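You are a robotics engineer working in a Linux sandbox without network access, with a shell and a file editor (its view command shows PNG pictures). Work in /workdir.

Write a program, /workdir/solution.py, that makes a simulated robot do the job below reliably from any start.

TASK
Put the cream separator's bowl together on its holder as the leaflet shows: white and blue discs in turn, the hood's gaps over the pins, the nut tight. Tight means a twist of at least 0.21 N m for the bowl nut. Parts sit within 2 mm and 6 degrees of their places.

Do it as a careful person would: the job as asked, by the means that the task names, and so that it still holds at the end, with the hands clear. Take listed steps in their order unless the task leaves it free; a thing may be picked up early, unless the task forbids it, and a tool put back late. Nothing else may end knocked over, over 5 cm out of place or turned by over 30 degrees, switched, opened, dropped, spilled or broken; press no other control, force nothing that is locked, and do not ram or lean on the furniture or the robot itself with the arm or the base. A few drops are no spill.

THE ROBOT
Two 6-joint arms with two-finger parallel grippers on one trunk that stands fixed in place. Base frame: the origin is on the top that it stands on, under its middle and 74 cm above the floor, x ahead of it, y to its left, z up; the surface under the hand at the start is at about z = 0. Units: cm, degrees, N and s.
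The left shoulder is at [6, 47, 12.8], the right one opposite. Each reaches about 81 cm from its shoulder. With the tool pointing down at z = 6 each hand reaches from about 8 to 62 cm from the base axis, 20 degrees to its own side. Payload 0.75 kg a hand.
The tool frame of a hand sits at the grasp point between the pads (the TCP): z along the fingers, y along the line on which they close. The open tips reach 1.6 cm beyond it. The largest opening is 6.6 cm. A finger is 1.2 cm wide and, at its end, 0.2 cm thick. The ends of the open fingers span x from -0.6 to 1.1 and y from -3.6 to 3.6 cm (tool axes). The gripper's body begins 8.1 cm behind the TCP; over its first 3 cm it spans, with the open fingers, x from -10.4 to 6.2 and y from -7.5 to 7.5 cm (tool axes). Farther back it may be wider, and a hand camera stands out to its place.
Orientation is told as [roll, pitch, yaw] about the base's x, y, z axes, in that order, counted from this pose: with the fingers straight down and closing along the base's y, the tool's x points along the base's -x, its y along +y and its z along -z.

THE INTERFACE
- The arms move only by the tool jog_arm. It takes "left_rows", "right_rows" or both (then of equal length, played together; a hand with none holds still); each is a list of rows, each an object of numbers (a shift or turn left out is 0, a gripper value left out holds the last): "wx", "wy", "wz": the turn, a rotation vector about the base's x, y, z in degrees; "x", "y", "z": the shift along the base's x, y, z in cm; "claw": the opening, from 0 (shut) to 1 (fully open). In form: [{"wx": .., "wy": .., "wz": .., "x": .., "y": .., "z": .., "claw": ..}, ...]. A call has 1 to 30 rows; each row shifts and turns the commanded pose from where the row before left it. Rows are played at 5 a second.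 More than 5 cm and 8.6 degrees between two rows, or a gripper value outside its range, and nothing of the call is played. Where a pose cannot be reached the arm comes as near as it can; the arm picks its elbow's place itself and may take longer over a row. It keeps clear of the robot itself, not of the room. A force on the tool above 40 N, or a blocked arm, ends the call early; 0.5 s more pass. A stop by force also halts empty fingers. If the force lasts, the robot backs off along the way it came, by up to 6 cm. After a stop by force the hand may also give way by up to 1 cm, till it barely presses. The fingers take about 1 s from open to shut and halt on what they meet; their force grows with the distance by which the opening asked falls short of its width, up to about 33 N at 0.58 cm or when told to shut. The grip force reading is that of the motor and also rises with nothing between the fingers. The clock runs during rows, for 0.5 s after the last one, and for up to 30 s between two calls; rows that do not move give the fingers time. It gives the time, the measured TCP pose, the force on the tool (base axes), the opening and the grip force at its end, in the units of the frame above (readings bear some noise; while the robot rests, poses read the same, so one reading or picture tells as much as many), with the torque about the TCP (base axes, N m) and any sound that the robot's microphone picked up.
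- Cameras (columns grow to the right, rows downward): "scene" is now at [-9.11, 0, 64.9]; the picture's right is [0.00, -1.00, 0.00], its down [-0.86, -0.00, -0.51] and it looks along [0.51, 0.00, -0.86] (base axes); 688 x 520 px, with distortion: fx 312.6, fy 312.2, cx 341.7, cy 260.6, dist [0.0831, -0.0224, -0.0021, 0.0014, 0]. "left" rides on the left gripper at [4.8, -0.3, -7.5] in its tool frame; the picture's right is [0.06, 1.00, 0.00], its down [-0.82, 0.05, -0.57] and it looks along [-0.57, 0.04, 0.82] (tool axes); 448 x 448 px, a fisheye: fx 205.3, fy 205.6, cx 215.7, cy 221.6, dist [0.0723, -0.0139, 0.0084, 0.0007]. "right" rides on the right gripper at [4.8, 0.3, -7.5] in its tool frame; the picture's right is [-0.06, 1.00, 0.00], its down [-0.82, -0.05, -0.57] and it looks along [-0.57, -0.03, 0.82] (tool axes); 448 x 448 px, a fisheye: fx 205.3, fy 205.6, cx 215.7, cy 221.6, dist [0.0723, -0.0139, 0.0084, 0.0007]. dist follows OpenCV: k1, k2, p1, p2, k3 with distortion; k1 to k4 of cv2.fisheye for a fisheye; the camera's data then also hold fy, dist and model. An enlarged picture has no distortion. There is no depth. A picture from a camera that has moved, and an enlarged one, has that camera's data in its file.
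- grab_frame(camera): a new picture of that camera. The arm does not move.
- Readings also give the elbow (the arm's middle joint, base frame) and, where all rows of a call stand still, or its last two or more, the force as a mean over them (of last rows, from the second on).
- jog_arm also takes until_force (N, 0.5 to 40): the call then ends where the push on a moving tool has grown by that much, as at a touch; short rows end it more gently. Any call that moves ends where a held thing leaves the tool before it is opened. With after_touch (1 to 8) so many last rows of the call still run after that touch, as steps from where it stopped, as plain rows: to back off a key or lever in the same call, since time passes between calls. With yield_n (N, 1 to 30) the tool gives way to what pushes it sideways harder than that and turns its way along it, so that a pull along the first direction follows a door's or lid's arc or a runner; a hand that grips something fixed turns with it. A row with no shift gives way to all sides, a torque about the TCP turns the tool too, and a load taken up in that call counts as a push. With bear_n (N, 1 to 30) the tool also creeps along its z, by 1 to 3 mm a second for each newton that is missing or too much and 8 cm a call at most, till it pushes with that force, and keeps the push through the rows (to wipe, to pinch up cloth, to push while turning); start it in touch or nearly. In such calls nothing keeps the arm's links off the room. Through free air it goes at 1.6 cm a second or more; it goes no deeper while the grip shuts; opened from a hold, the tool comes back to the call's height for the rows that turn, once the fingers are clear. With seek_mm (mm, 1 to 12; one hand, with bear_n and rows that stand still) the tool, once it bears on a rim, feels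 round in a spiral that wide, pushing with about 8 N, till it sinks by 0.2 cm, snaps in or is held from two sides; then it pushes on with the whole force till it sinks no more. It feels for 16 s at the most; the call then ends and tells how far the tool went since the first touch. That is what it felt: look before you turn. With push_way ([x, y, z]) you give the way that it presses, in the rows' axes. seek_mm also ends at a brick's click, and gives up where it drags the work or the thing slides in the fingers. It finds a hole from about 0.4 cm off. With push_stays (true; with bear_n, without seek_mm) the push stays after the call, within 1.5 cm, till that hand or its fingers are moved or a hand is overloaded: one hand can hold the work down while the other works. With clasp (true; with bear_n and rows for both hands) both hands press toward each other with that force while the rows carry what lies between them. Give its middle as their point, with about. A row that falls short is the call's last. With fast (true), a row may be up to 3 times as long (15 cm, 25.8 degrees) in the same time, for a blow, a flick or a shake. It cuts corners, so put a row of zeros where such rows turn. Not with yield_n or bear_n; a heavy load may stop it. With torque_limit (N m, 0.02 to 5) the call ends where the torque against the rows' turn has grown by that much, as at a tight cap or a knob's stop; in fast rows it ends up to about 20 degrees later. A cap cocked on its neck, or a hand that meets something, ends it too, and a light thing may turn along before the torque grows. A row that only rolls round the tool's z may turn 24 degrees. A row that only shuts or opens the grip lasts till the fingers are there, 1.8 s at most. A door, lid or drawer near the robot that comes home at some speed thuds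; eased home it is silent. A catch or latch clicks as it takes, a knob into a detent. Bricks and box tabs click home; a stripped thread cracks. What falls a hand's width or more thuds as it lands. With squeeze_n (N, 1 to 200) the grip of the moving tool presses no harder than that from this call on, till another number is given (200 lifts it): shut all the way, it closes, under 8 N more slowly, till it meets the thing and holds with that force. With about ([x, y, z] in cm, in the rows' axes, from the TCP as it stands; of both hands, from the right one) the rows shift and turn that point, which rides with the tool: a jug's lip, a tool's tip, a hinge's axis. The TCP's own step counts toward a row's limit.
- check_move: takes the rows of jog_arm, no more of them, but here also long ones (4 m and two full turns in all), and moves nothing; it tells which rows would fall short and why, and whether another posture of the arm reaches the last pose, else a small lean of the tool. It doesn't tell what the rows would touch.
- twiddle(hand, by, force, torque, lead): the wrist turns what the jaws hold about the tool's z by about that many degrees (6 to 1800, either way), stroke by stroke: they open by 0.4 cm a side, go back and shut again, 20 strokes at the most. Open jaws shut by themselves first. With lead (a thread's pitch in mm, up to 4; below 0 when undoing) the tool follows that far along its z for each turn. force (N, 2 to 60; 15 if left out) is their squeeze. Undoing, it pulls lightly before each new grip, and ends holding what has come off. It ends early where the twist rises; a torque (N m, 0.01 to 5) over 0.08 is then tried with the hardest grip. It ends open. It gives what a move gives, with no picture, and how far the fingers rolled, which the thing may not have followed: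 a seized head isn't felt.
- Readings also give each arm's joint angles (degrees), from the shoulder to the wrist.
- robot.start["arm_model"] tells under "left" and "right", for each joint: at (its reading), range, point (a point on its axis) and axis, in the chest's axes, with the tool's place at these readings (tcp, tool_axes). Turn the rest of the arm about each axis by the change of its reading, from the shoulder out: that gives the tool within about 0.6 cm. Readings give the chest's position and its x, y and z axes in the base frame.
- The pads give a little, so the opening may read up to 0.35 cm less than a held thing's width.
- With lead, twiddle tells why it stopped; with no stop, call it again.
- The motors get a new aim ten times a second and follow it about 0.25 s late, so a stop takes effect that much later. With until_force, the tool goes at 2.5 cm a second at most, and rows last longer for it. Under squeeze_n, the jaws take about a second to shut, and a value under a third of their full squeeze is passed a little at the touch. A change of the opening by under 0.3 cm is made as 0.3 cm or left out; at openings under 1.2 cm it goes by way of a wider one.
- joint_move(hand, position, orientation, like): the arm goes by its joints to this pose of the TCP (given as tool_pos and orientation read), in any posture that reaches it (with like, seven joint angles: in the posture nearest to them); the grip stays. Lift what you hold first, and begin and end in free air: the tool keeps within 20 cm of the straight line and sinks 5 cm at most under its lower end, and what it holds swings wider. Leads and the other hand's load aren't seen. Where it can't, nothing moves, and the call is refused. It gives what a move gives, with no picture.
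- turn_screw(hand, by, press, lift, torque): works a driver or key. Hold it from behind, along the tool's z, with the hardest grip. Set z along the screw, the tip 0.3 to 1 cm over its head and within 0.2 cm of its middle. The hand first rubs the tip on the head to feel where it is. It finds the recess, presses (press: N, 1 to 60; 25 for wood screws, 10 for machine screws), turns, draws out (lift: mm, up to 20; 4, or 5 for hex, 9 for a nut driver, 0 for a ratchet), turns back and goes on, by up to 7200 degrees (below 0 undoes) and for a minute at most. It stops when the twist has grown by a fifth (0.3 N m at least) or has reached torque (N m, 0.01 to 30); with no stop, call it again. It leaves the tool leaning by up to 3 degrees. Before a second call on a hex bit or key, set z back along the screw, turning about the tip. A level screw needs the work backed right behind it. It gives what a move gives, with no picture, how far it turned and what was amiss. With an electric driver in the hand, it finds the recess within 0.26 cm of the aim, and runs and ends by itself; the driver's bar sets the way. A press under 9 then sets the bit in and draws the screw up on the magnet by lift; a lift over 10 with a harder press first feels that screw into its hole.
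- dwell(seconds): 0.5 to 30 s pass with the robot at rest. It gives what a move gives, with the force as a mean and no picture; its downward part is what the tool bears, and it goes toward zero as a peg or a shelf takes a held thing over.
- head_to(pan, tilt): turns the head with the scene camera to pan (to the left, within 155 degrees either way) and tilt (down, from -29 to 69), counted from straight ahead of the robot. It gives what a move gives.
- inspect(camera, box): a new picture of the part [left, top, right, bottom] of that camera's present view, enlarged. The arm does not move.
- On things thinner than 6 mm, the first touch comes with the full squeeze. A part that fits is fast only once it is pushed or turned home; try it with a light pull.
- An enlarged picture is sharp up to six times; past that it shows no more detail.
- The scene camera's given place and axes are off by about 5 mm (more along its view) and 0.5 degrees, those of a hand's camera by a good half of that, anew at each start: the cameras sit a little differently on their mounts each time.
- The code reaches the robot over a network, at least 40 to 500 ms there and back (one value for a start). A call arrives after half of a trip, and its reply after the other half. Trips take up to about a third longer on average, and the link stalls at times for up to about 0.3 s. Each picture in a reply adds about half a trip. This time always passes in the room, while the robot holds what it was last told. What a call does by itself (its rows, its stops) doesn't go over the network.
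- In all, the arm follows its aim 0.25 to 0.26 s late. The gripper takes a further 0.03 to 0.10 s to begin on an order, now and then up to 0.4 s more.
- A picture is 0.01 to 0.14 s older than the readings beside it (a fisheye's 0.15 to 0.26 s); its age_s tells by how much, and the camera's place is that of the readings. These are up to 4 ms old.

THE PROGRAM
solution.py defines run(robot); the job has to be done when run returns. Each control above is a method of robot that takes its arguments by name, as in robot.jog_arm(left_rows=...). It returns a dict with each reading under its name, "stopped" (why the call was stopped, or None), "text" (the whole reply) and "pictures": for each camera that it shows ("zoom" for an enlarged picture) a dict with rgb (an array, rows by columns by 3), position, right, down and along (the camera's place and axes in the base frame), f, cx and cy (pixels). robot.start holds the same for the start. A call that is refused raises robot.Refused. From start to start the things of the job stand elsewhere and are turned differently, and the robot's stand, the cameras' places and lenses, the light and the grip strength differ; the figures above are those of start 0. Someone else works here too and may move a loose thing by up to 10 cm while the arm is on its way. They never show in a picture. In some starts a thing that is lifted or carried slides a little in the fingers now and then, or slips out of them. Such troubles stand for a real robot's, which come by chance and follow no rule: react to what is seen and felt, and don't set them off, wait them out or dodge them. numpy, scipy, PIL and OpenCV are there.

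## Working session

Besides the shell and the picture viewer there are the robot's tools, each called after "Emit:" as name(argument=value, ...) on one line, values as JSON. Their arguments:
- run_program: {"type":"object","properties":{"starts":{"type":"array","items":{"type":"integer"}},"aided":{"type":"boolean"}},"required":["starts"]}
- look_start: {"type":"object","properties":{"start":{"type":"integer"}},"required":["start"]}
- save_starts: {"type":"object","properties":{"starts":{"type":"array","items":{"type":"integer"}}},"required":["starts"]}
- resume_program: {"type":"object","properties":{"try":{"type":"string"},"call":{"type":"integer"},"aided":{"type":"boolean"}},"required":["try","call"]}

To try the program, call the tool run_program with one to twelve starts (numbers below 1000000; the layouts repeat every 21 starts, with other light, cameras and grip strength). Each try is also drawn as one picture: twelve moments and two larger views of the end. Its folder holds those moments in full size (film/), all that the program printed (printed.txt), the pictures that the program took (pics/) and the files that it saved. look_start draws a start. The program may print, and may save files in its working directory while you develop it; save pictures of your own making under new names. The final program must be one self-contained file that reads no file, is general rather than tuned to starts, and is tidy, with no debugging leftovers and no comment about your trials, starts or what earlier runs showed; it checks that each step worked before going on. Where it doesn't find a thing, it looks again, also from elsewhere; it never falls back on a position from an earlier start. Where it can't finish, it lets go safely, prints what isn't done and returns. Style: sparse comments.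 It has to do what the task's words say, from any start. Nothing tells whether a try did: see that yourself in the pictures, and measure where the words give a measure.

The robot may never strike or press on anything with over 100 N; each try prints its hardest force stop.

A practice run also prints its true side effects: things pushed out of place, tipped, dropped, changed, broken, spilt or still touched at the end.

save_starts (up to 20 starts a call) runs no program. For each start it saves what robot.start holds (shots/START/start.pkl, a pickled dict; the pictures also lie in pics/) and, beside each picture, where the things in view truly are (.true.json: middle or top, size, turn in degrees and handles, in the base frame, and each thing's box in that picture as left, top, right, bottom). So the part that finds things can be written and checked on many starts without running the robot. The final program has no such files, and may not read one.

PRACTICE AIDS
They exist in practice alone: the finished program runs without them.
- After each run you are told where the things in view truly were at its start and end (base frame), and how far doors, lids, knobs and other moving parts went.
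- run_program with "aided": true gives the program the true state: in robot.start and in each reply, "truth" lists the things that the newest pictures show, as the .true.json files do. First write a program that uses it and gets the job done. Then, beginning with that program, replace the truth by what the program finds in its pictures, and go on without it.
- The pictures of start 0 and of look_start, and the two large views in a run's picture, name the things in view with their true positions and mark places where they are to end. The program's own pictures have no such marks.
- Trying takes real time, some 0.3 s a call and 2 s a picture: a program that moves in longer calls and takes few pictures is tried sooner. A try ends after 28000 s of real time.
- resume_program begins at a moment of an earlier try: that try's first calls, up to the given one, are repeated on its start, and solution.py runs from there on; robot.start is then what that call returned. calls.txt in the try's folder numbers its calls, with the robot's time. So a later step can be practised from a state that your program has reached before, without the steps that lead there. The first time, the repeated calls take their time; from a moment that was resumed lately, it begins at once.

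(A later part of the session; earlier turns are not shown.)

```bash
cd /workdir && cat src/c_view.py
```

```text
# ------------------------------------------------------------------ seeing

def ramp(values, zero, one):
    return np.clip((values - zero) / (one - zero), 0, 1)


class View:
    """A picture with its lens and its camera's pose."""

    def __init__(self, picture):
        self.rgb, self.model, self.dist = picture["rgb"], picture.get("model"), picture.get("dist")
        self.f = np.array([picture["f"], picture.get("fy", picture["f"])])
        self.c = np.array([picture["cx"], picture["cy"]])
        u, _, v = np.linalg.svd(np.array([picture[k] for k in ("right", "down", "along")]).T)
        self.T = frame(u @ v, picture["position"])
        self.hand = np.eye(4)
        self.soft = cv2.GaussianBlur(self.rgb.astype(np.float32), (0, 0), 0.6)
        self.tone = np.sqrt(self.soft + 8)
        self.slopes, self.tints = {}, {}

    def project(self, X):
        P = (X - self.T[:3, 3]) @ self.T[:3, :3]
        if self.model == "fisheye":
            r = np.maximum(np.hypot(P[..., 0], P[..., 1]), 1e-9)
            t, k = np.arctan2(r, P[..., 2]), self.dist
            q = np.minimum(t * t, 3)
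            t = t * (1 + q * (k[0] + q * (k[1] + q * (k[2] + q * k[3]))))
            return P[..., :2] * (t / r)[..., None] * self.f + self.c
        x, y = (P[..., k] / np.maximum(P[..., 2], 1e-3) for k in (0, 1))
        if self.model == "radial":
            k1, k2, p1, p2, k3 = self.dist
            q = np.minimum(x * x + y * y, 2.5)
            g = 1 + q * (k1 + q * (k2 + q * k3))
            x, y = (x * g + 2 * p1 * x * y + p2 * (q + 2 * x * x),
                    y * g + 2 * p2 * x * y + p1 * (q + 2 * y * y))
        return np.stack([x, y], -1) * self.f + self.c

    def ground(self, uv, z):
        """Where the ray through a pixel meets the level z."""
        d = (np.asarray(uv, float) - self.c) / self.f
        for _ in range(12):
            t = norm(d) + 1e-9
            way = self.T[:3, :3] @ (np.r_[d * np.sin(t) / t, np.cos(t)] if self.model == "fisheye" else np.r_[d, 1])
            d = d + 0.7 * (uv - self.project(self.T[:3, 3] + way)) / self.f
        return self.T[:3, 3] + way * (z - self.T[2, 3]) / way[2]

    def shows(self, uv, margin=4):
        h, w = self.rgb.shape[:2]
        ok = (uv > margin).all(-1) & (uv[..., 0] < w - margin) & (uv[..., 1] < h - margin)
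        if self.model == "fisheye":
            ok &= norm((uv - self.c) / self.f, axis=-1) < 1.17
        return ok

    @staticmethod
    def sample(image, uv):
        flat = np.clip(uv, -9, 9999).reshape(-1, 2).astype(np.float32)
        grid = np.resize(flat, (len(flat) // 512 + 1, 512, 2))
        out = cv2.remap(image, grid, None, cv2.INTER_LINEAR, borderMode=cv2.BORDER_REPLICATE)
        return out.reshape(-1, *image.shape[2:])[:len(flat)].reshape(*uv.shape[:-1], *image.shape[2:])

    def agreement(self, uv, n, blur):
        """How far the picture has an edge across n at each of these pixels, from -1 to 1."""
        if blur not in self.slopes:
            gx, gy = (cv2.Sobel(self.tone, cv2.CV_32F, a, 1 - a) / 8 for a in (1, 0))
            field = np.dstack([(gx * gx - gy * gy).sum(2), 2 * (gx * gy).sum(2), (gx * gx + gy * gy).sum(2)])
            field = cv2.GaussianBlur(field, (0, 0), 0.7)
            field = field[..., :2] / (field[..., 2:] + 0.08)
            self.slopes[blur] = cv2.GaussianBlur(field, (0, 0), blur) if blur else field
        g = self.sample(self.slopes[blur], uv)
        return g[..., 0] * (n[..., 0] ** 2 - n[..., 1] ** 2) + g[..., 1] * 2 * n[..., 0] * n[..., 1]

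    def tint(self, colour):
        """How far each pixel has this colour, from 0 to 1."""
        if not self.tints:
            c = np.log(self.soft + 6)
            red, blue, light = c[..., 0] - c[..., 1], c[..., 2] - c[..., 1], c.mean(2)
            lit = light >= min(3.6, light.max())
            light = light - np.median(light[lit])
            cool = blue - red - np.clip(np.median((blue - red)[lit]) + 0.43, -0.2, 0)
            grey, glare = ramp(cool, 0.45, 0.25), ramp(self.soft[..., 1], 215, 250)
            self.tints = {"brass": ramp(blue - 0.45 * glare, -0.5, -0.75), "blue": ramp(cool, 0.25, 0.5),
                          "red": ramp(red, 0.6, 0.85) * ramp(blue, -0.9, -0.6), "black": ramp(light, -0.4, -0.8),
                          "white": ramp(cool, -0.38, -0.22) * ramp(light, -0.4, 0) * grey,
                          "steel": ramp(cool + 0.3 * light, -0.5, 0.1) * ramp(light, -0.8, -0.3) * grey}
        return self.tints[colour]

    def scale(self, p):
        return self.f[0] / norm(p - self.T[:3, 3])

    def crossings(self, uv, n, reach):
        """Offsets and strengths of the edges met along the normals."""
        s = np.arange(-reach - 1, reach + 1.01, 0.5)
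        line = uv[:, None] + n[:, None] * s[:, None]
        side = np.c_[-n[:, 1], n[:, 0]][:, None]
        left, mid, right = (self.sample(self.tone, line + k * side) for k in (-1.2, 0, 1.2))
        tone = (left + mid + right) / 3
        g = norm(tone[:, 2:] - tone[:, :-2], axis=2)
        along = norm(left - right, axis=2)[:, 2:-2] / 2.4
        a, b, c = g[:, :-2], g[:, 1:-1], g[:, 2:]
        strength = np.where((b >= a) & (b > c) & (b > 1.5 * along), b, 0)
        return s[2:-2] + np.clip(0.25 * (a - c) / np.minimum(a - 2 * b + c, -1e-6), -0.3, 0.3), strength

    def place(self, body):
        return self.T @ self.hand @ body.T if body.held else body.T

    def unhidden(self, W, bodies, grow):
        ok = self.shows(self.project(W))
        for body in bodies:
            if ok.any():
                back = inv(self.place(body))
                ok[ok] = ~blocked(body.shape.solids, apply(back, W[ok]), apply(back, self.T[:3, 3]), grow)
        return ok

    def outline(self, body, others=(), pitch=3.0):
        """The body's edge points that show: in its own frame, their directions and edge numbers."""
        T = self.place(body)
        X, D, E = body.shape.edges(apply(inv(T), self.T[:3, 3]), self.f[0], pitch)
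        ok = self.unhidden(apply(T, X), [other for other in others if other is not body], 0.08)
        return X[ok], D[ok], E[ok]

    def normals(self, T, X, D):
        uv = self.project(apply(T, X))
        t = unit(self.project(apply(T, X + 0.01 * D)) - uv)
        return uv, np.stack([t[..., 1], -t[..., 0]], -1)


def fit(view, bodies, camera=None, cover=(), reaches=(5, 4, 3, 2, 2, 1.5)):
    """Moves the bodies, and the camera if its sigma is given, till their edges meet the picture's."""
    everything = [*bodies, *cover]
    start = [b.T.copy() for b in bodies] + [view.T.copy()]
    sigma = np.concatenate([b.sigma for b in bodies] + [np.zeros(6) if camera is None else camera])
    prior = 1 / np.maximum(sigma, 1e-6) ** 2
    normal = np.diag(prior)
    for turn, reach in enumerate(reaches):
        if turn % 2 == 0:
            marks = [view.outline(b, everything) for b in bodies]
            owner = np.concatenate([np.full(len(m[0]), k) for k, m in enumerate(marks)])
            if not len(owner):
                break
        uv, n = map(np.vstack, zip(*(view.normals(view.place(b), *m[:2]) for b, m in zip(bodies, marks))))
        offsets, strength = view.crossings(uv, n, reach)
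        merit = np.minimum(strength, 1.5) ** 0.7 * (strength > 0.12)
        for scale in (0.6 * reach, 0.4 * reach, 0.3 * reach):
            W = np.vstack([apply(view.place(b), m[0]) for b, m in zip(bodies, marks)])
            now = view.project(W)
            miss = offsets - ((now - uv) * n).sum(1)[:, None]
            weight = merit / (1 + (miss / scale) ** 2) ** 2
            pick = np.arange(len(W)), weight.argmax(1)
            miss, weight = miss[pick], weight[pick] * 2
            g = np.stack([((view.project(W + e) - now) * n).sum(1) for e in np.eye(3) * 1e-3], 1) * 1e3
            J = np.zeros((len(W), len(prior)))
            for k, b in enumerate(bodies):
                i = owner == k
                axes = (view.T @ view.hand)[:3, :3] if b.held else np.eye(3)
                J[i, 6 * k:6 * k + 6] = np.c_[np.cross(W[i] - view.place(b)[:3, 3], g[i]) @ axes, g[i] @ axes]
                if not b.held:
                    J[i, -6:] = -np.c_[np.cross(W[i] - view.T[:3, 3], g[i]), g[i]]
            drift = np.concatenate([gap(T, T0) for T, T0 in zip([b.T for b in bodies] + [view.T], start)])
            normal = J.T @ (J * weight[:, None]) + np.diag(prior)
            step = np.linalg.solve(normal, J.T @ (weight * miss) - prior * drift).reshape(-1, 6)
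            for b, s in zip([*bodies, view], step):
                b.T = nudged(b.T, s)
    doubt = np.sqrt(np.diag(inv(normal))).reshape(-1, 6)
    for k, b in enumerate(bodies):
        mine = owner == k
        b.seen, b.doubt = mine.sum(), doubt[k]
        b.support = np.mean((abs(miss[mine]) < 0.8) & (weight[mine] > 0.05)) if b.seen else 0.0
    return doubt[-1]


def grid(*axes):
    return np.stack(np.meshgrid(*axes, indexing="ij"), -1).reshape(-1, len(axes))


def span(half, step):
    return np.arange(-round(half / step), round(half / step) + 1) * step


def scan(view, W, D, pivot, steps, blur):
    """The agreement of edge points with the picture after each of these steps about the pivot."""
    n = view.normals(np.eye(4), W, D)[1]
    scores = []
    for part in np.array_split(steps, len(steps) * len(W) // 200000 + 1):
        R = Rotation.from_rotvec(part[:, :3]).as_matrix().transpose(0, 2, 1)
        P = (W - pivot) @ R + pivot + part[:, None, 3:]
        uv = view.project(P)
        if abs(steps[:, :3]).max() > 0.2:
            t = unit(view.project(P + 0.01 * D @ R) - uv)
            n = np.stack([t[..., 1], -t[..., 0]], -1)
        scores.append(view.agreement(uv, n, blur).mean(1))
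    return np.concatenate(scores)


def edge_points(view, bodies, others, most=250):
    marks = [(view.place(b), *view.outline(b, others)[:2]) for b in bodies]
    W, D = np.vstack([apply(T, X) for T, X, _ in marks]), np.vstack([D @ T[:3, :3].T for T, _, D in marks])
    keep = np.linspace(0, len(W) - 1, min(most, len(W))).astype(int)
    return W[keep], D[keep]


def shift_camera(view, bodies, others, steps, blur=1.0):
    W, D = edge_points(view, bodies, others)
    if len(W) > 10:
        step = steps[scan(view, W, D, view.T[:3, 3], steps, blur).argmax()]
        R = rot(-step[:3])
        view.T = frame(R @ view.T[:3, :3], view.T[:3, 3] - R @ step[3:])


def shift_body(view, body, others, steps, blur=1.0):
    W, D = edge_points(view, [body], others, 150)
    if len(W) > 10:
        T = view.place(body)
        T = nudged(T, steps[scan(view, W, D, T[:3, 3], steps, blur).argmax()])
        body.T = inv(view.T @ view.hand) @ T if body.held else T


def shifts(level, step, height=0.0, rise=0.4):
    return grid([0], [0], [0], span(level, step), span(level, step), span(height, rise))


def lines_shown(view, body, others):
    """How well a body's straight edges show, on both sides of its x axis."""
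    X, D, E = view.outline(body, others, 2.0)
    uv, n = view.normals(view.place(body), X, D)
    first = len(body.shape.circles)
    mine = (E >= first) & (E < first + len(body.shape.lines))
    mine[mine] = ~((norm(uv[mine, None] - uv[~mine], axis=2) < 3.5) & (abs(n[mine] @ n[~mine].T) > 0.8)).any(1)
    X, uv, n = X[mine], uv[mine], n[mine]
    contrast = norm(view.sample(view.tone, uv + 1.5 * n) - view.sample(view.tone, uv - 1.5 * n), axis=1)
    merit = view.agreement(uv, n, 0) * np.minimum(contrast, 1.5)
    sides = np.bincount(2 * (X[:, 0] > 0) + (X[:, 1] > 0), merit, 4).reshape(2, 2)
    return (1.5 * sides.min(1).sum() + 0.25 * sides.sum()) / np.sqrt(len(uv) + 10)


def gaps_shown(view, hood, others, angles):
    """For each turn of the hood, how far its flange's colour breaks off where the gaps would be."""
    W = apply(view.place(hood), rings([(3.88, 0.5)], 360))
    seen = view.unhidden(W + 0.05 * view.place(hood)[:3, 2], [hood, *others], 0.06)
    if seen.sum() < 50:
        return 0.0
    around, tone = rad(np.flatnonzero(seen)), view.sample(view.tone, view.project(W[seen]))
    usual = np.median(tone[abs(wrap(around[:, None] - around)).argsort(1)[:, :50]], axis=1)
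    odd = ramp(norm(tone - usual, axis=1), 1.5, 3) - 0.4
    off = deg(abs(wrap(around - angles[:, None], np.pi)))
    return 0.3 * np.select([off < 6.8, off < 11], [1, -1.5]) @ odd


def turn_body(view, body, others, angles):
    """Turns a body about its own axis by the angle at which it shows best."""
    turned = [Body(body.shape, body.T @ upright((0, 0, 0), angle), held=body.held) for angle in angles]
    others = [other for other in others if other is not body]
    scores = np.array([lines_shown(view, b, others) for b in turned])
    if body.shape is HOOD:
        scores += gaps_shown(view, body, others, angles)
    body.T = turned[np.argmax(scores - 0.01 * abs(angles))].T


def shift_ring(view, ring, others, steps):
    """Shifts a ring to where the picture gets lighter all round its outer edge."""
    outside, inside = (apply(ring.T, rings([(RING.radius + r, RING.cord)], 48)) for r in (0.32, 0.08))
    seen = view.unhidden(outside + UP * RING.cord, others, 0.3)
    outside, inside = (view.sample(view.tone, view.project(W + steps[:, None, 3:])).mean(2) for W in (outside, inside))
    ring.T = nudged(ring.T, steps[(np.minimum(outside - inside, 4) @ seen).argmax()])


def cord_shown(view, T, others):
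    """The share of a ring's length that is darker than both its sides."""
    core = apply(T, rings([(RING.radius, RING.cord)], 48))
    side = 0.45 * unit(np.cross(np.roll(core, 1, 0) - np.roll(core, -1, 0), core - view.T[:3, 3]))
    left, middle, right = (view.sample(view.tone, view.project(core + k * side)).mean(1) for k in (-1, 0, 1))
    seen = view.unhidden(core, others, 0.3)
    return ramp(np.minimum(left, right) - middle, 0.2, 1.2) @ seen / max(seen.sum(), 16)


def likeness(view, body, others=()):
    """How well a body's edges and colour agree with the picture; about 0 for chance and 1 at best."""
    T, kind = view.place(body), body.kind
    X, D, _ = view.outline(body, others)
    if len(X) < 12:
        return 0.0
    edges = view.agreement(*view.normals(T, X, D), 0).mean()
    if kind is None or kind.colour == "steel":
        return edges
    if kind.shape is RING:
        return edges * ramp(cord_shown(view, T, others), 0.3, 0.65)
    skin = apply(T, kind.skin)
    from_above = (view.T[:3, 3] - T[:3, 3]) @ T[:3, 2] > 0
    skin = skin[view.unhidden(skin, [b for b in others if b is not body] + [body] * int(from_above), -0.15)]
    if len(skin) < 2:
        return 0.0
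    return edges * ramp(view.sample(view.tint(kind.colour), view.project(skin)).mean(), 0.05, 0.35)


def blobs(view, kind, level, count):
    """Pixels where a patch of about the kind's size and colour lies over the bench."""
    size = kind.radius * view.scale(view.ground(np.array(view.rgb.shape[1::-1]) / 2, 0)) / 2
    small = cv2.resize(view.tint(kind.colour), None, fx=0.5, fy=0.5, interpolation=cv2.INTER_AREA)
    if kind.shape is RING:
        wide = cv2.morphologyEx(small, cv2.MORPH_OPEN, np.ones((int(size / 3) + 3,) * 2))
        peak = cv2.GaussianBlur(small - cv2.dilate(wide, np.ones((5, 5))), (0, 0), 0.8 * size)
    else:
        peak = cv2.GaussianBlur(small, (0, 0), 0.6 * size) - 0.8 * cv2.GaussianBlur(small, (0, 0), 1.5 * size)
    tops = np.argwhere((peak >= cv2.dilate(peak, np.ones((int(size) + 2,) * 2))) & (peak > 0.02))
    found = []
    for v, u in sorted(tops, key=lambda top: -peak[tuple(top)]):
        uv = np.array([u, v]) * 2 + 0.5
        p = view.ground(uv, level + kind.middle[2])
        near = view.model != "fisheye" or view.scale(p) > 5
        if view.shows(uv) and near and -8 < p[0] < 64 and abs(p[1]) < 76 and norm(view.project(p) - uv) < 3:
            found.append((peak[v, u], uv, p))
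        if len(found) == count:
            break
    return found


def attitudes(kind, tilts):
    yaws = np.arange(0, kind.period, rad(12 if kind.shape is NUT else 5)) if kind.shape in (NUT, HOLDER) else [0]
    out = []
    for tilt in rad(tilts):
        count = max(1, round(30 * np.sin(tilt)))
        for a in np.arange(count) * 2 * np.pi / count:
            out += [rot([tilt * np.cos(a), tilt * np.sin(a), 0]) @ rot(UP * yaw) for yaw in yaws]
    return out


def rough_pose(view, kind, uv, level, turns, others):
    """The best of these attitudes for a thing that rests on the level near a pixel, and its score."""
    best, half = (-1, None), 0.5 + kind.radius * (1.1 if kind.shape is RING else 0.7)
    steps = shifts(half, max(0.2, half / 16))
    for R in turns:
        height = level - ((kind.bulk - kind.middle) @ R.T)[:, 2].min()
        middle = view.ground(uv, height)
        if kind.shape is RING and abs(R[:, 2] @ unit(view.T[:3, 3] - middle)) < 0.3:
            continue
        body = Body(kind.shape, frame(R, middle - R @ kind.middle), kind=kind)
        W, D = edge_points(view, [body], others, 70)
        if len(W) > 12:
            scores = scan(view, W, D, middle, steps, max(1, round(view.scale(middle) * max(0.13, half / 25))))
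            if scores.max() > best[0]:
                body.T = nudged(body.T, steps[scores.argmax()])
                best = scores.max(), body
    return best


def refine(view, body, others, tilt):
    """Brings a body that is roughly right onto the picture's edges."""
    steps = grid(*[span(rad(tilt), rad(2))] * 2, [0], *[span(0.3, 0.1)] * 2, [0])
    steps[:, 3:] -= np.cross(steps[:, :3], view.place(body)[:3, :3] @ body.kind.middle)
    shift_body(view, body, others, steps)
    fit(view, [body], None, others, (3, 2))
    if body.kind.period:
        turn_body(view, body, others, span(body.kind.period / 2, rad(2)))
    fit(view, [body], None, others, (3, 2, 2, 1.5))


def find(views, kind, level=0.0, tilts=(0,), count=1, known=(), covers=()):
    """The things of a kind that show best in these views, each with its likeness as its support."""
    spots = sorted(((*blob, view) for view in views for blob in blobs(view, kind, level, count + 8)),
                   key=lambda spot: -spot[0])
    chosen, turns = [], attitudes(kind, tilts)
    for _, uv, p, view in spots:
        margin = min(*uv, *(view.rgb.shape[1::-1] - uv)) / view.scale(p)
        twin = [c for c in chosen if norm(c[0] - p) < 2.5]
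        if twin and twin[0][1] < min(margin, kind.radius + 3):
            twin[0][1:] = margin, uv, view
        elif not twin and len(chosen) < 2 * count + 8 and all(norm((p - b.p)[:2]) > 2 for b in known):
            chosen.append([p, margin, uv, view])
    rough = [(*rough_pose(view, kind, uv, level, turns, covers), view) for _, _, uv, view in chosen]
    found = []
    for _, body, view in sorted(rough, key=lambda r: -r[0])[:count + 4]:
        if body is not None:
            body.sigma = spread(4 if len(tilts) > 1 else 0.3, 3, 0.5, 0.15 if len(tilts) < 4 else 0.5)
            refine(view, body, covers, 6 if len(tilts) > 1 else 0)
            body.support, body.view = likeness(view, body, covers), view
            found.append(body)
    best = []
    for body in sorted(found, key=lambda b: -b.support):
        if all(norm((body.p - b.p)[:2]) > 2.5 for b in best):
            best.append(body)
    return best[:count]
```

```bash
cd /workdir && cat src/d_arm.py src/e_room.py
```

```text
# -------------------------------------------------------------------- arms

JOINTS = [0, 1, 3, 4, 5, 6]
DOWN = np.diag([-1.0, 1.0, -1.0])
FULL_OPENING = 6.6
TIP = 1.6
ARM_LENGTH = 60.6
FOREARM_BALLS = np.array([(0, 0, -z, 3) for z in range(0, 31, 5)])
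# How far each joint trails its command, in degrees: always, and per cm of the hand's lever.
FRICTION = np.array([0.22, 0.1, 0.42, 0.09, 0.08, 0.2])
LOAD_FRICTION = np.array([0, 0.013, 0, 0, 0, 0])
LOAD_SAG = np.array([0, 0.025, 0.023, 0, 0, 0])


class Trouble(Exception):
    """A step did not work."""


def heading(yaw, lean=0.0):
    """The tool pointing down and leaning toward yaw by so many degrees, its camera behind."""
    return rot(UP * yaw) @ rot([0, -rad(lean), 0]) @ DOWN


def raised(T, height):
    return frame(T[:3, :3], T[:3, 3] + UP * height)


def row(step):
    values = zip(("wx", "wy", "wz", "x", "y", "z"), np.r_[deg(step[:3]), step[3:]])
    return {key: float(value) for key, value in values if abs(value) > 1e-6} or {"z": 0.0}


def eased(length, step):
    """Shares of a way, row by row, that start and end gently."""
    t = np.linspace(0, 1, int(np.ceil(1.5 * length / step + 1.5)) + 1)[1:]
    return t * t * (3 - 2 * t)


class Arm:
    """An arm that is moved by true poses; it learns its friction and its readings' error."""

    def __init__(self, robot, side):
        self.robot, self.side = robot, side
        start, model = robot.start, robot.start["arm_model"][side]
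        chest = frame(np.array(start["chest axes"]).T, start["chest position"])
        self.axes = unit(np.array(model["axis"])[JOINTS] @ chest[:3, :3].T)
        self.points = apply(chest, np.array(model["point"])[JOINTS])
        self.shoulder = self.points[1]
        self.zero = np.array(model["at"])[JOINTS]
        self.first = self.pose_in(start)
        self.read(start)
        self.sag, self.friction = np.zeros(6), FRICTION.copy()
        self.command = self.forward(self.q + 0.7 * self.band(self.q)[0])[0]
        self.offset = self.usual_offset = np.zeros(6)
        self.held, self.wide = None, FULL_OPENING
        self.mount = self.find_mount(View(start["pictures"][side]))

    def pose_in(self, reply):
        turn = Rotation.from_euler("xyz", reply[self.side + "_orientation"], degrees=True)
        return frame(turn.as_matrix() @ DOWN, reply[self.side + "_tool_pos"])

    def read(self, reply):
        angles = np.array(reply[self.side + "_joint angles"])[JOINTS]
        self.q = self.inverse(self.pose_in(reply), angles)
        self.opening = reply[self.side + "_opening"]
        self.reply = reply

    def find_mount(self, view):
        """The camera's pose in the tool's frame, from the fingertips' edges."""
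        view.T = inv(self.first) @ view.T
        tips = Body(fingers(self.opening)[1], np.eye(4), np.zeros(6))
        shift_camera(view, [tips], [], shifts(0.6, 0.06, 0.6, 0.15), 0.7)
        fit(view, [tips], spread(0.2, 0.2, 0.25, 0.25), reaches=(3, 2, 2, 1.5))
        return view.T

    def forward(self, q):
        T, axes, points = np.eye(4), [], []
        for axis, point, angle in zip(self.axes, self.points, rad(q - self.zero)):
            axes.append(T[:3, :3] @ axis)
            points.append(apply(T, point))
            R = rot(axis * angle)
            T = T @ frame(R, point - R @ point)
        T = T @ self.first
        return T, rad(np.c_[axes, np.cross(axes, T[:3, 3] - np.array(points))].T)

    def inverse(self, T, q):
        for _ in range(25):
            F, J = self.forward(q)
            step = np.linalg.solve(J.T @ J + 1e-9 * np.eye(6), J.T @ gap(T, F))
            q = q + step / max(1, abs(step).max() / 25)
            if abs(step).max() < 0.01:
                break
        return q

    @property
    def T(self):
        return self.forward(self.q + self.offset)[0]

    def seen_at(self, T):
        self.offset = self.inverse(T, self.q) - self.q

    def bearing(self, p):
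        return np.arctan2(p[1] - self.shoulder[1], p[0] - self.shoulder[0])

    def wrist(self, T):
        """From shoulder to wrist at this pose of the tool."""
        return apply(T @ inv(self.first), self.points[4]) - self.shoulder

    def stretch(self, T):
        """How far the wrist is from the shoulder by the elbow's reading."""
        return norm(self.wrist(T)) + 0.18 * self.usual_offset[2]

    def forearm(self, T):
        """The wrist's frame at this pose of the tool, with z from the elbow to the wrist."""
        wrist = self.wrist(T)
        rise = np.arcsin(unit(wrist)[2]) - np.arccos(min(norm(wrist) / ARM_LENGTH, 1))
        return frame(swing(UP, unit(wrist * (1, 1, 0)) * np.cos(rise) + UP * np.sin(rise)), self.shoulder + wrist)

    def wrist_angles(self, T):
        """How far the wrist is bent and rolled, in degrees."""
        x, y, z = self.forearm(T)[:3, 2] @ T[:3, :3]
        return deg(np.arccos(z)), deg(abs(np.arctan2(y, -x)))

    def twist(self, T):
        return wrap(yaw_of(T[:3, :3] @ DOWN) - self.bearing(T[:3, 3]))

    def strain(self, T):
        """How awkward a pose is for the arm; in the hundreds where it is out of reach."""
        stretch, (bend, roll) = self.stretch(T), self.wrist_angles(T)
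        return ((roll / 70) ** 2 + 0.5 * max(stretch - 54, 0) ** 2 + 0.02 * max(bend - 105, 30 - bend, 0) ** 2
                + 500 * (stretch > 59.2 or roll > 160 or bend > 122))

    def balls(self):
        balls = hand_balls(max(self.opening, 3))
        if self.held:
            load = apply(self.held.T, rings(self.held.kind.profile, 8))
            balls = np.r_[balls, np.c_[load, np.full(len(load), 0.2)]]
        return balls

    # Ways are lists of true poses, one for each row.

    def line(self, A, B, step=2.0):
        d = gap(B, A)
        length = max(norm(d[3:]), deg(norm(d[:3])) * step / 6)
        return [nudged(A, d * s) for s in eased(length, step)] if length > 1e-3 else [B]

    def arc(self, A, B, step=3.5):
        """The way round the shoulder."""
        ends = []
        for T in (A, B):
            bearing, twist = self.bearing(T[:3, 3]), self.twist(T)
            lean = rotvec(rot(-UP * (bearing + twist)) @ T[:3, :3] @ DOWN)
            ends.append(np.r_[bearing, twist, lean, norm((T[:3, 3] - self.shoulder)[:2]), T[2, 3]])
        a, d = ends[0], ends[1] - ends[0]
        length = norm([d[0] * max(ends[0][5], ends[1][5]), d[5], d[6]])
        turn = deg(max(norm([d[0] + d[1], *d[2:5]]), abs(d[1])))
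        way = []
        for s in eased(max(length, turn * step / 7.5), step):
            bearing, twist, *lean, radius, z = a + d * s
            p = self.shoulder[:2] + radius * np.array([np.cos(bearing), np.sin(bearing)])
            way.append(frame(rot(UP * (bearing + twist)) @ rot(lean) @ DOWN, (*p, z)))
        return way

    def band(self, q):
        """The middle and half the width of the band of commands that leave the joints at q."""
        T, J = self.forward(q)
        lever = deg(J[5] - 12 * np.cross(J[:3].T, T[:3, 2])[:, 2])
        return self.sag + LOAD_SAG * lever, self.friction + LOAD_FRICTION * abs(lever)

    def commands_for(self, way):
        """Commands that lead the joints by their friction, the joints' last aim and their last directions."""
        q, commands = self.q, []
        middle, half = self.band(q)
        lead = np.clip((self.inverse(self.command, q) - q - middle) / half, -1, 1)
        for T in way:
            aim = self.inverse(T, q + self.offset) - self.offset
            middle, half = self.band(aim)
            lead = np.clip(lead + 15 * (aim - q) / half, -1, 1)
            q = aim
            commands.append(self.forward(q + middle + lead * half)[0])
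        return commands, q, lead

    def idle(self):
        """The command that leaves the arm where it is, pressing on nothing."""
        return self.forward(self.q + self.band(self.q)[0])[0]

    def reaches(self, way):
        """Whether the robot's own limits allow this way."""
        commands = self.commands_for(way[:-4:len(way) // 26 + 1] + way[-4:])[0]
        rows = [row(gap(B, A)) for A, B in zip([self.command, *commands], commands)]
        try:
            return "fall short" not in self.robot.check_move(**{self.side + "_rows": rows})["text"]
        except self.robot.Refused:
            return False

    def play(self, commands, opening=None, **options):
        """Goes through these commands; tells whether they all ran in full."""
        whole = True
        while commands:
            rows, command = [], self.command
            while commands and len(rows) < 30:
                step = gap(commands[0], command)
                parts = int(max(norm(step[3:]) / 4.9, deg(norm(step[:3])) / 8.5)) + 1
                rows.append(row(step / parts))
                command, commands = nudged(command, step / parts), commands[parts == 1:]
            if opening is not None:
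                rows[0]["claw"], opening = opening / FULL_OPENING, None
            try:
                self.read(self.robot.jog_arm(**{self.side + "_rows": rows}, **options))
            except self.robot.Refused as refusal:
                raise Trouble(f"a move was refused: {refusal}")
            self.command = command
            if self.reply["stopped"]:
                self.command = self.pose_in(self.reply)
                return False
            if "out of reach" in self.reply["text"]:
                self.command, whole = self.idle(), False
        return whole

    def follow(self, way, free=True, opening=None):
        commands, aim, lead = self.commands_for(way)
        if self.play(commands + commands[-1:], opening) and free and norm(self.reply[self.side + "_wrist_force"]) < 18:
            miss = np.clip(aim - self.q, -2, 2) * abs(lead)
            self.sag = np.clip(self.sag + np.where(abs(miss) > 0.5, 0.7, 0.45) * miss, -3, 3)
            self.friction = np.clip(self.friction + 0.12 * np.clip(miss, -0.3, 0.3) * lead, 0.03, 1)
        if self.reply["stopped"]:
            raise Trouble(f"the {self.side} arm was stopped: {self.reply['stopped']}")

    def move(self, T, step=2.0, free=True):
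        self.follow(self.line(self.T, T, step), free)

    def settle(self, T, within=0.06, tries=4, height=1.0):
        for _ in range(tries):
            if self.distance(T, height) < within:
                break
            self.move(T)

    def distance(self, T, height=1.0):
        """How far the tool is from a pose; height is the weight of the vertical part."""
        return norm(gap(T, self.T) * (6, 6, 6, 1, 1, height))

    def relax(self):
        self.play([self.idle()])

    def roll(self, angle, step=8.4, **options):
        """Rolls about the tool's z by so many degrees; tells whether it got there."""
        angles = np.linspace(0, rad(angle), int(abs(angle) / step) + 2)[1:]
        return self.play([self.command @ upright((0, 0, 0), a) for a in angles], **options)

    def claw(self, opening, force=None):
        self.play([self.command] * 2, opening, **({"squeeze_n": force} if force else {}))

    # The hand's camera.

    def view(self, picture):
        view = View(picture)
        view.T, view.hand = self.T @ self.mount, inv(self.mount)
        return view

    def picture(self):
        return self.view(self.robot.grab_frame(camera=self.side)["pictures"][self.side])

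    def enlarged(self, view, points, margin=12):
        uv = view.project(points)
        middle, half = (uv.min(0) + uv.max(0)) / 2, max(np.ptp(uv, axis=0).max() / 2 + margin, 38)
        size = view.rgb.shape[0]
        half = min(half, size / 2)
        corner = np.clip(middle - half, 0, size - 2 * half)
        box = [int(v) for v in (*corner, *(corner + 2 * half))]
        return self.view(self.robot.inspect(camera=self.side, box=box)["pictures"]["zoom"])

    def cover(self):
        return Body(fingers(self.opening)[0], np.eye(4), np.zeros(6), held=True)


# -------------------------------------------------------------------- room

ORDER = ["base", "ring", "cone"] + ["white disc", "blue disc"] * 4 + ["white disc", "top disc", "hood", "nut"]
SPINDLE_TOP, STEP_TOP = 12.0, 3.5
# Where each part rests at first (height, tilts to try) and the likeness that leaves no doubt about it.
RESTS = {"base": (0, (0, 11, 22), 0.52), "ring": (1.3, (0,), 0.68), "cone": (0, (0, 11, 22), 0.6),
         "white disc": (2, (0,), 0.8), "blue disc": (2, (0,), 0.6), "top disc": (2, (0,), 0.6),
         "hood": (0, (0, 11), 0.6), "nut": (0, (0,), 0.62)}
# The tilts that a fallen part may have.
LEANING, TOPPLED, OVERTURNED = (0, 11, 22, 33, 44), (88, 98, 108, 118), (136, 147, 158, 169, 180)
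FALLS = {"ring": [LEANING], "nut": [LEANING[:3]], "white disc": [LEANING, OVERTURNED],
         "blue disc": [LEANING, OVERTURNED], "top disc": [LEANING, TOPPLED, OVERTURNED]}


def block(T, low, high, radius=0.0, x=0.0, y=0.0):
    """An obstacle: a prism along T's z whose plan is a rectangle grown by a radius."""
    return inv(T @ frame(p=UP * (low + high) / 2)), np.array([x, y, (high - low) / 2]), radius


def rod(a, b, radius, x=0.0):
    return block(frame(swing(UP, unit(b - a)), a), 0, norm(b - a) + radius, radius, x)


def clearance(blocks, poses, balls):
    """How far the balls, carried to each of the poses, stay from the blocks."""
    poses = np.array(poses)
    P = balls[:, :3] @ poses[:, :3, :3].transpose(0, 2, 1) + poses[:, None, :3, 3]
    least = np.full(P.shape[:2], np.inf)
    for back, half, radius in blocks:
        x, y, z = np.moveaxis(abs(apply(back, P)) - half, 2, 0)
        plan = np.hypot(np.maximum(x, 0), np.maximum(y, 0)) + np.minimum(np.maximum(x, y), 0) - radius
        least = np.minimum(least, np.hypot(np.maximum(plan, 0), np.maximum(z, 0)) + np.minimum(np.maximum(plan, z), 0))
    return least - balls[:, 3]


class Room:
    """What stands on the bench, as far as the cameras have shown it."""

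    def __init__(self, robot, arms):
        self.robot, self.arms = robot, arms
        self.holder = self.machine = self.leaflet = None
        self.boards, self.parts, self.stack, self.blanks, self.fallen = [], [], [], [], set()

    def enlarged(self, whole, points):
        uv = whole.project(points)
        box = np.clip(np.r_[uv.min(0), uv.max(0)], 0, whole.rgb.shape[1::-1] * 2)
        if min(box[2:] - box[:2]) < 40:
            return whole
        return View(self.robot.inspect(camera="scene", box=[int(v) for v in box])["pictures"]["zoom"])

    def survey(self, pan=0):
        """Looks over the bench with the head's camera."""
        self.robot.head_to(pan=pan, tilt=54)
        whole = View(self.robot.grab_frame(camera="scene")["pictures"]["scene"])
        views = [self.enlarged(whole, grid(xs, ys, (0, 8)))
                 for xs in ((-4, 29), (24, 60)) for ys in ((-70, -20), (-24, 24), (20, 70))]
        if self.holder is None:
            self.holder = next((b for b in find(views, HOLDER_KIND) if b.support > 0.5), None)
            if self.holder is None:
                return
            self.holder.T, self.holder.sigma = upright(self.holder.p * (1, 1, 0), yaw_of(self.holder.T)), np.zeros(6)
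        self.machine = self.machine or self.find_machine(whole)
        self.leaflet = self.leaflet or self.find_leaflet(whole)
        for kind in KINDS.values():
            self.find_parts(views, kind)
        if len(self.boards) < 2 and not self.stack:
            self.boards = [b for b in map(self.find_board, (1, -1)) if b]

    def missing(self, kind):
        """How many parts of this kind are neither in the bowl nor surely seen."""
        have = self.stack + [arm.held for arm in self.arms if arm.held] + [b for b in self.parts if b.sure]
        return ORDER.count(kind.name) - sum(b.kind is kind for b in have)

    def known(self, kind, without=None):
        """The parts whose places one of this kind cannot share; a ring may lie over any loose one."""
        return self.stack + [b for b in self.parts if b.sure and b is not without and kind.shape is not RING]

    def search(self, views, kind, count, covers, without=None):
        """The parts of a kind that these views show, apart from those known; a fallen one may lie anyhow."""
        rests, known = [RESTS[kind.name][:2]], self.known(kind, without)
        if kind in self.fallen:
            rests += itertools.product((0, 1.2), FALLS.get(kind.name, [LEANING, TOPPLED]))
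        found = [b for rest in rests for b in find(views, kind, *rest, count, known, [*covers, *self.stack])]
        return sorted(found, key=lambda b: -b.support)

    def find_parts(self, views, kind, covers=()):
        """Adds the missing parts of a kind, doubtful ones too, where these views show them best."""
        count = self.missing(kind)
        if count <= 0:
            return
        found = self.search(views, kind, count + len(self.blanks), covers)
        for body in found:
            blanks = [tried for k, p, tried in self.blanks if k is kind and norm((p - body.p)[:2]) < 3]
            body.support -= 0.2 * len(blanks)
            body.sure, body.tried = body.support > RESTS[kind.name][2], list(blanks[-1]) if blanks else []
        doubtful = [b for b in self.parts if b.kind is kind and not b.sure]
        known, best = self.known(kind), []
        for body in sorted(found + doubtful, key=lambda b: -b.support):
            if body.support > 0.25 and all(norm((body.p - b.p)[:2]) > 3 for b in known + best):
                best.append(body)
        self.parts = [b for b in self.parts if b not in doubtful] + best[:count]

    def forget(self, part, place):
        self.parts.remove(part)
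        self.blanks.append((part.kind, place, part.tried))

    def pegs(self):
        return [p for b in self.boards for p in apply(b.T, pegs(np.sign(b.p[1] - self.holder.p[1])))]

    def astray(self, part):
        return part.kind in self.fallen and all(norm((p - part.p)[:2]) > 1 for p in self.pegs())

    def off_axis(self, p):
        return norm((p - self.holder.p)[:2])

    def find_board(self, side):
        discs = np.array([b.p[:2] for b in self.parts if "disc" in b.kind.name and b.sure
                          and side * (b.p[1] - self.holder.p[1]) > 0])
        if len(discs) < 4:
            return None

        def misses(T):
            offsets = discs[:, None] - apply(T, pegs(side))[:, :2]
            return offsets[np.arange(len(discs)), norm(offsets, axis=2).argmin(1)]
        poses = [upright((*disc, 2) - rot(UP * yaw) @ peg, yaw)
                 for yaw in rad(np.arange(0, 360, 1.5)) for peg in pegs(side) for disc in discs[:2]]
        T = min(poses, key=lambda T: (np.minimum(norm(misses(T), axis=1), 2) ** 2).sum())
        T[:2, 3] += np.median(misses(T), axis=0)
        return Body(board(side), T, spread(0, 1.5, 0.3, 0)) if np.median(norm(misses(T), axis=1)) < 0.7 else None

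    def find_machine(self, whole):
        machine = next((b for b in find([whole], MACHINE_KIND) if b.support > 0.35), None)
        if machine is None:
            return None
        view = self.enlarged(whole, machine.p + grid((-14, 14), (-14, 14), (0, 20)))
        fit(view, [machine], reaches=(8, 6, 4, 3))

        def spouts(T):
            lines = [ends + side * unit(np.cross(ends[1] - ends[0], ends[0] - view.T[:3, 3]))
                     for ends in apply(T, SPOUTS) for side in (0.95, -0.95)]
            X, D, _ = view.outline(Body(Shape([], lines=lines), np.eye(4)), [machine], 2)
            return view.agreement(*view.normals(np.eye(4), X, D), 1).sum() / np.sqrt(len(X) + 30) if len(X) else 0
        machine.T = max((upright(machine.p * (1, 1, 0), yaw) for yaw in rad(np.arange(0, 360, 2))), key=spouts)
        return machine

    def find_leaflet(self, whole):
        best, steps = (0.5, None), grid([0], [0], [0], span(14, 0.5), span(28, 0.5), [0])
        for yaw in rad(np.arange(-130, -49, 4)):
            leaflet = Body(LEAFLET, upright(self.holder.p + (25, 0, 0), yaw), spread(0, 3, 1, 0.1))
            scores = scan(whole, *edge_points(whole, [leaflet], [], 100), leaflet.p, steps, 1.5)
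            if scores.max() > best[0]:
                leaflet.T = nudged(leaflet.T, steps[scores.argmax()])
                best = scores.max(), leaflet
        if best[1]:
            fit(whole, [best[1]])
        return best[1]

    def blocks(self, without=None):
        """The obstacles; those known only from afar are grown by their doubt."""
        mast = frame(p=(-1, 0, 0))
        out = [block(mast, -9, -0.5, 200), block(mast, 0, 70, 4.5), block(mast, 0, 2, 7)]
        for arm in self.arms:
            foot = frame(p=arm.shoulder * (1, 1, 0))
            out += [block(foot, 0, 1.5, 10.5), block(foot, 0, 6, 7), block(foot, 0, 16, 5)]
        if self.holder:
            out.append(block(self.holder.T, 0, 1, 0, 5.2, 3.6))
        if self.machine:
            T = self.machine.T
            out += [block(T, 0, 3, 9.2), block(T, 0, 12, 7), block(T, 11, 20, 8.4), block(T, 23.5, 35, 12.5)]
            out += [rod(a, b, 2.2) for a, b in apply(T, SPOUTS)]
        if self.leaflet:
            T = self.leaflet.T
            out += [block(T @ frame(rot([-0.497, 0, 0])), 0, 31, 1.2, 21), block(T @ frame(p=(0, 11, 0)), 0, 2, 0, 21, 9)]
        out += [block(b.T, 0, 0.9, 0, 13.8, 9) for b in self.boards]
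        out += [block(frame(p=p), -2, 2.5, 1.1) for p in self.pegs() if not without or norm((p - without.p)[:2]) > 1.5]
        in_bowl = without and self.stack and self.off_axis(without.p) < 3
        for body in self.parts + ([] if in_bowl else self.stack):
            if body is not without:
                profile = body.kind.profile
                out += [block(body.T, z0, z1, max(r0, r1)) for (r0, z0), (r1, z1) in zip(profile, profile[1:])]
        return out + [block(self.holder.T, 0, SPINDLE_TOP + 0.5, 0.7)] * bool(in_bowl)

    def route(self, arm, B, anyhow=False):
        """The best way to a pose, over and around the obstacles; with anyhow, even one that is not quite free."""
        A, balls, blocks = arm.T, arm.balls(), self.blocks()

        def via(T, height, back):
            inward = (arm.shoulder - T[:3, 3]) * (1, 1, 0)
            rise = max(0, height - (apply(T, balls[:, :3])[:, 2] - balls[:, 3]).min())
            return frame(T[:3, :3], T[:3, 3] + UP * rise + unit(inward) * np.clip(norm(inward) - 22, 0, back))
        ways = [arm.arc(A, B)] if norm((A - B)[:3, 3]) < 6 else []
        for height, out, into in grid((8.5, 14.5, 21), (0, 7, 18), (0, 7, 18)):
            A1, B1 = via(A, height, out), via(B, height, into)
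            ways.append(arm.line(A, A1, 2.5) + arm.arc(A1, B1) + arm.line(B1, B, 2.5))
        ends = clearance(blocks, [A, B], balls).min(0)
        wanted, least = np.minimum(ends, 3), np.minimum(ends - 0.6, 0.3)
        rated = []
        for way in ways:
            room = clearance(blocks, way, balls)
            steps = norm(np.diff([T[:3, 3] for T in [A, *way]], axis=0), axis=1) + 0.3
            cost = 0.1 * len(way) + steps @ (np.maximum(wanted - room, 0) ** 2).max(1)
            cost += max(0, max(map(arm.stretch, way)) - max(58, arm.stretch(A), arm.stretch(B))) * 10
            rated.append((cost, (room > least).all(), way))
        rated.sort(key=lambda r: r[0])
        for _, free, way in rated:
            if free and clearance(blocks, [arm.forearm(T) for T in way], FOREARM_BALLS).min() > 0:
                return way
        if anyhow:
            return rated[0][2]
        raise Trouble(f"no free way for the {arm.side} arm")
```

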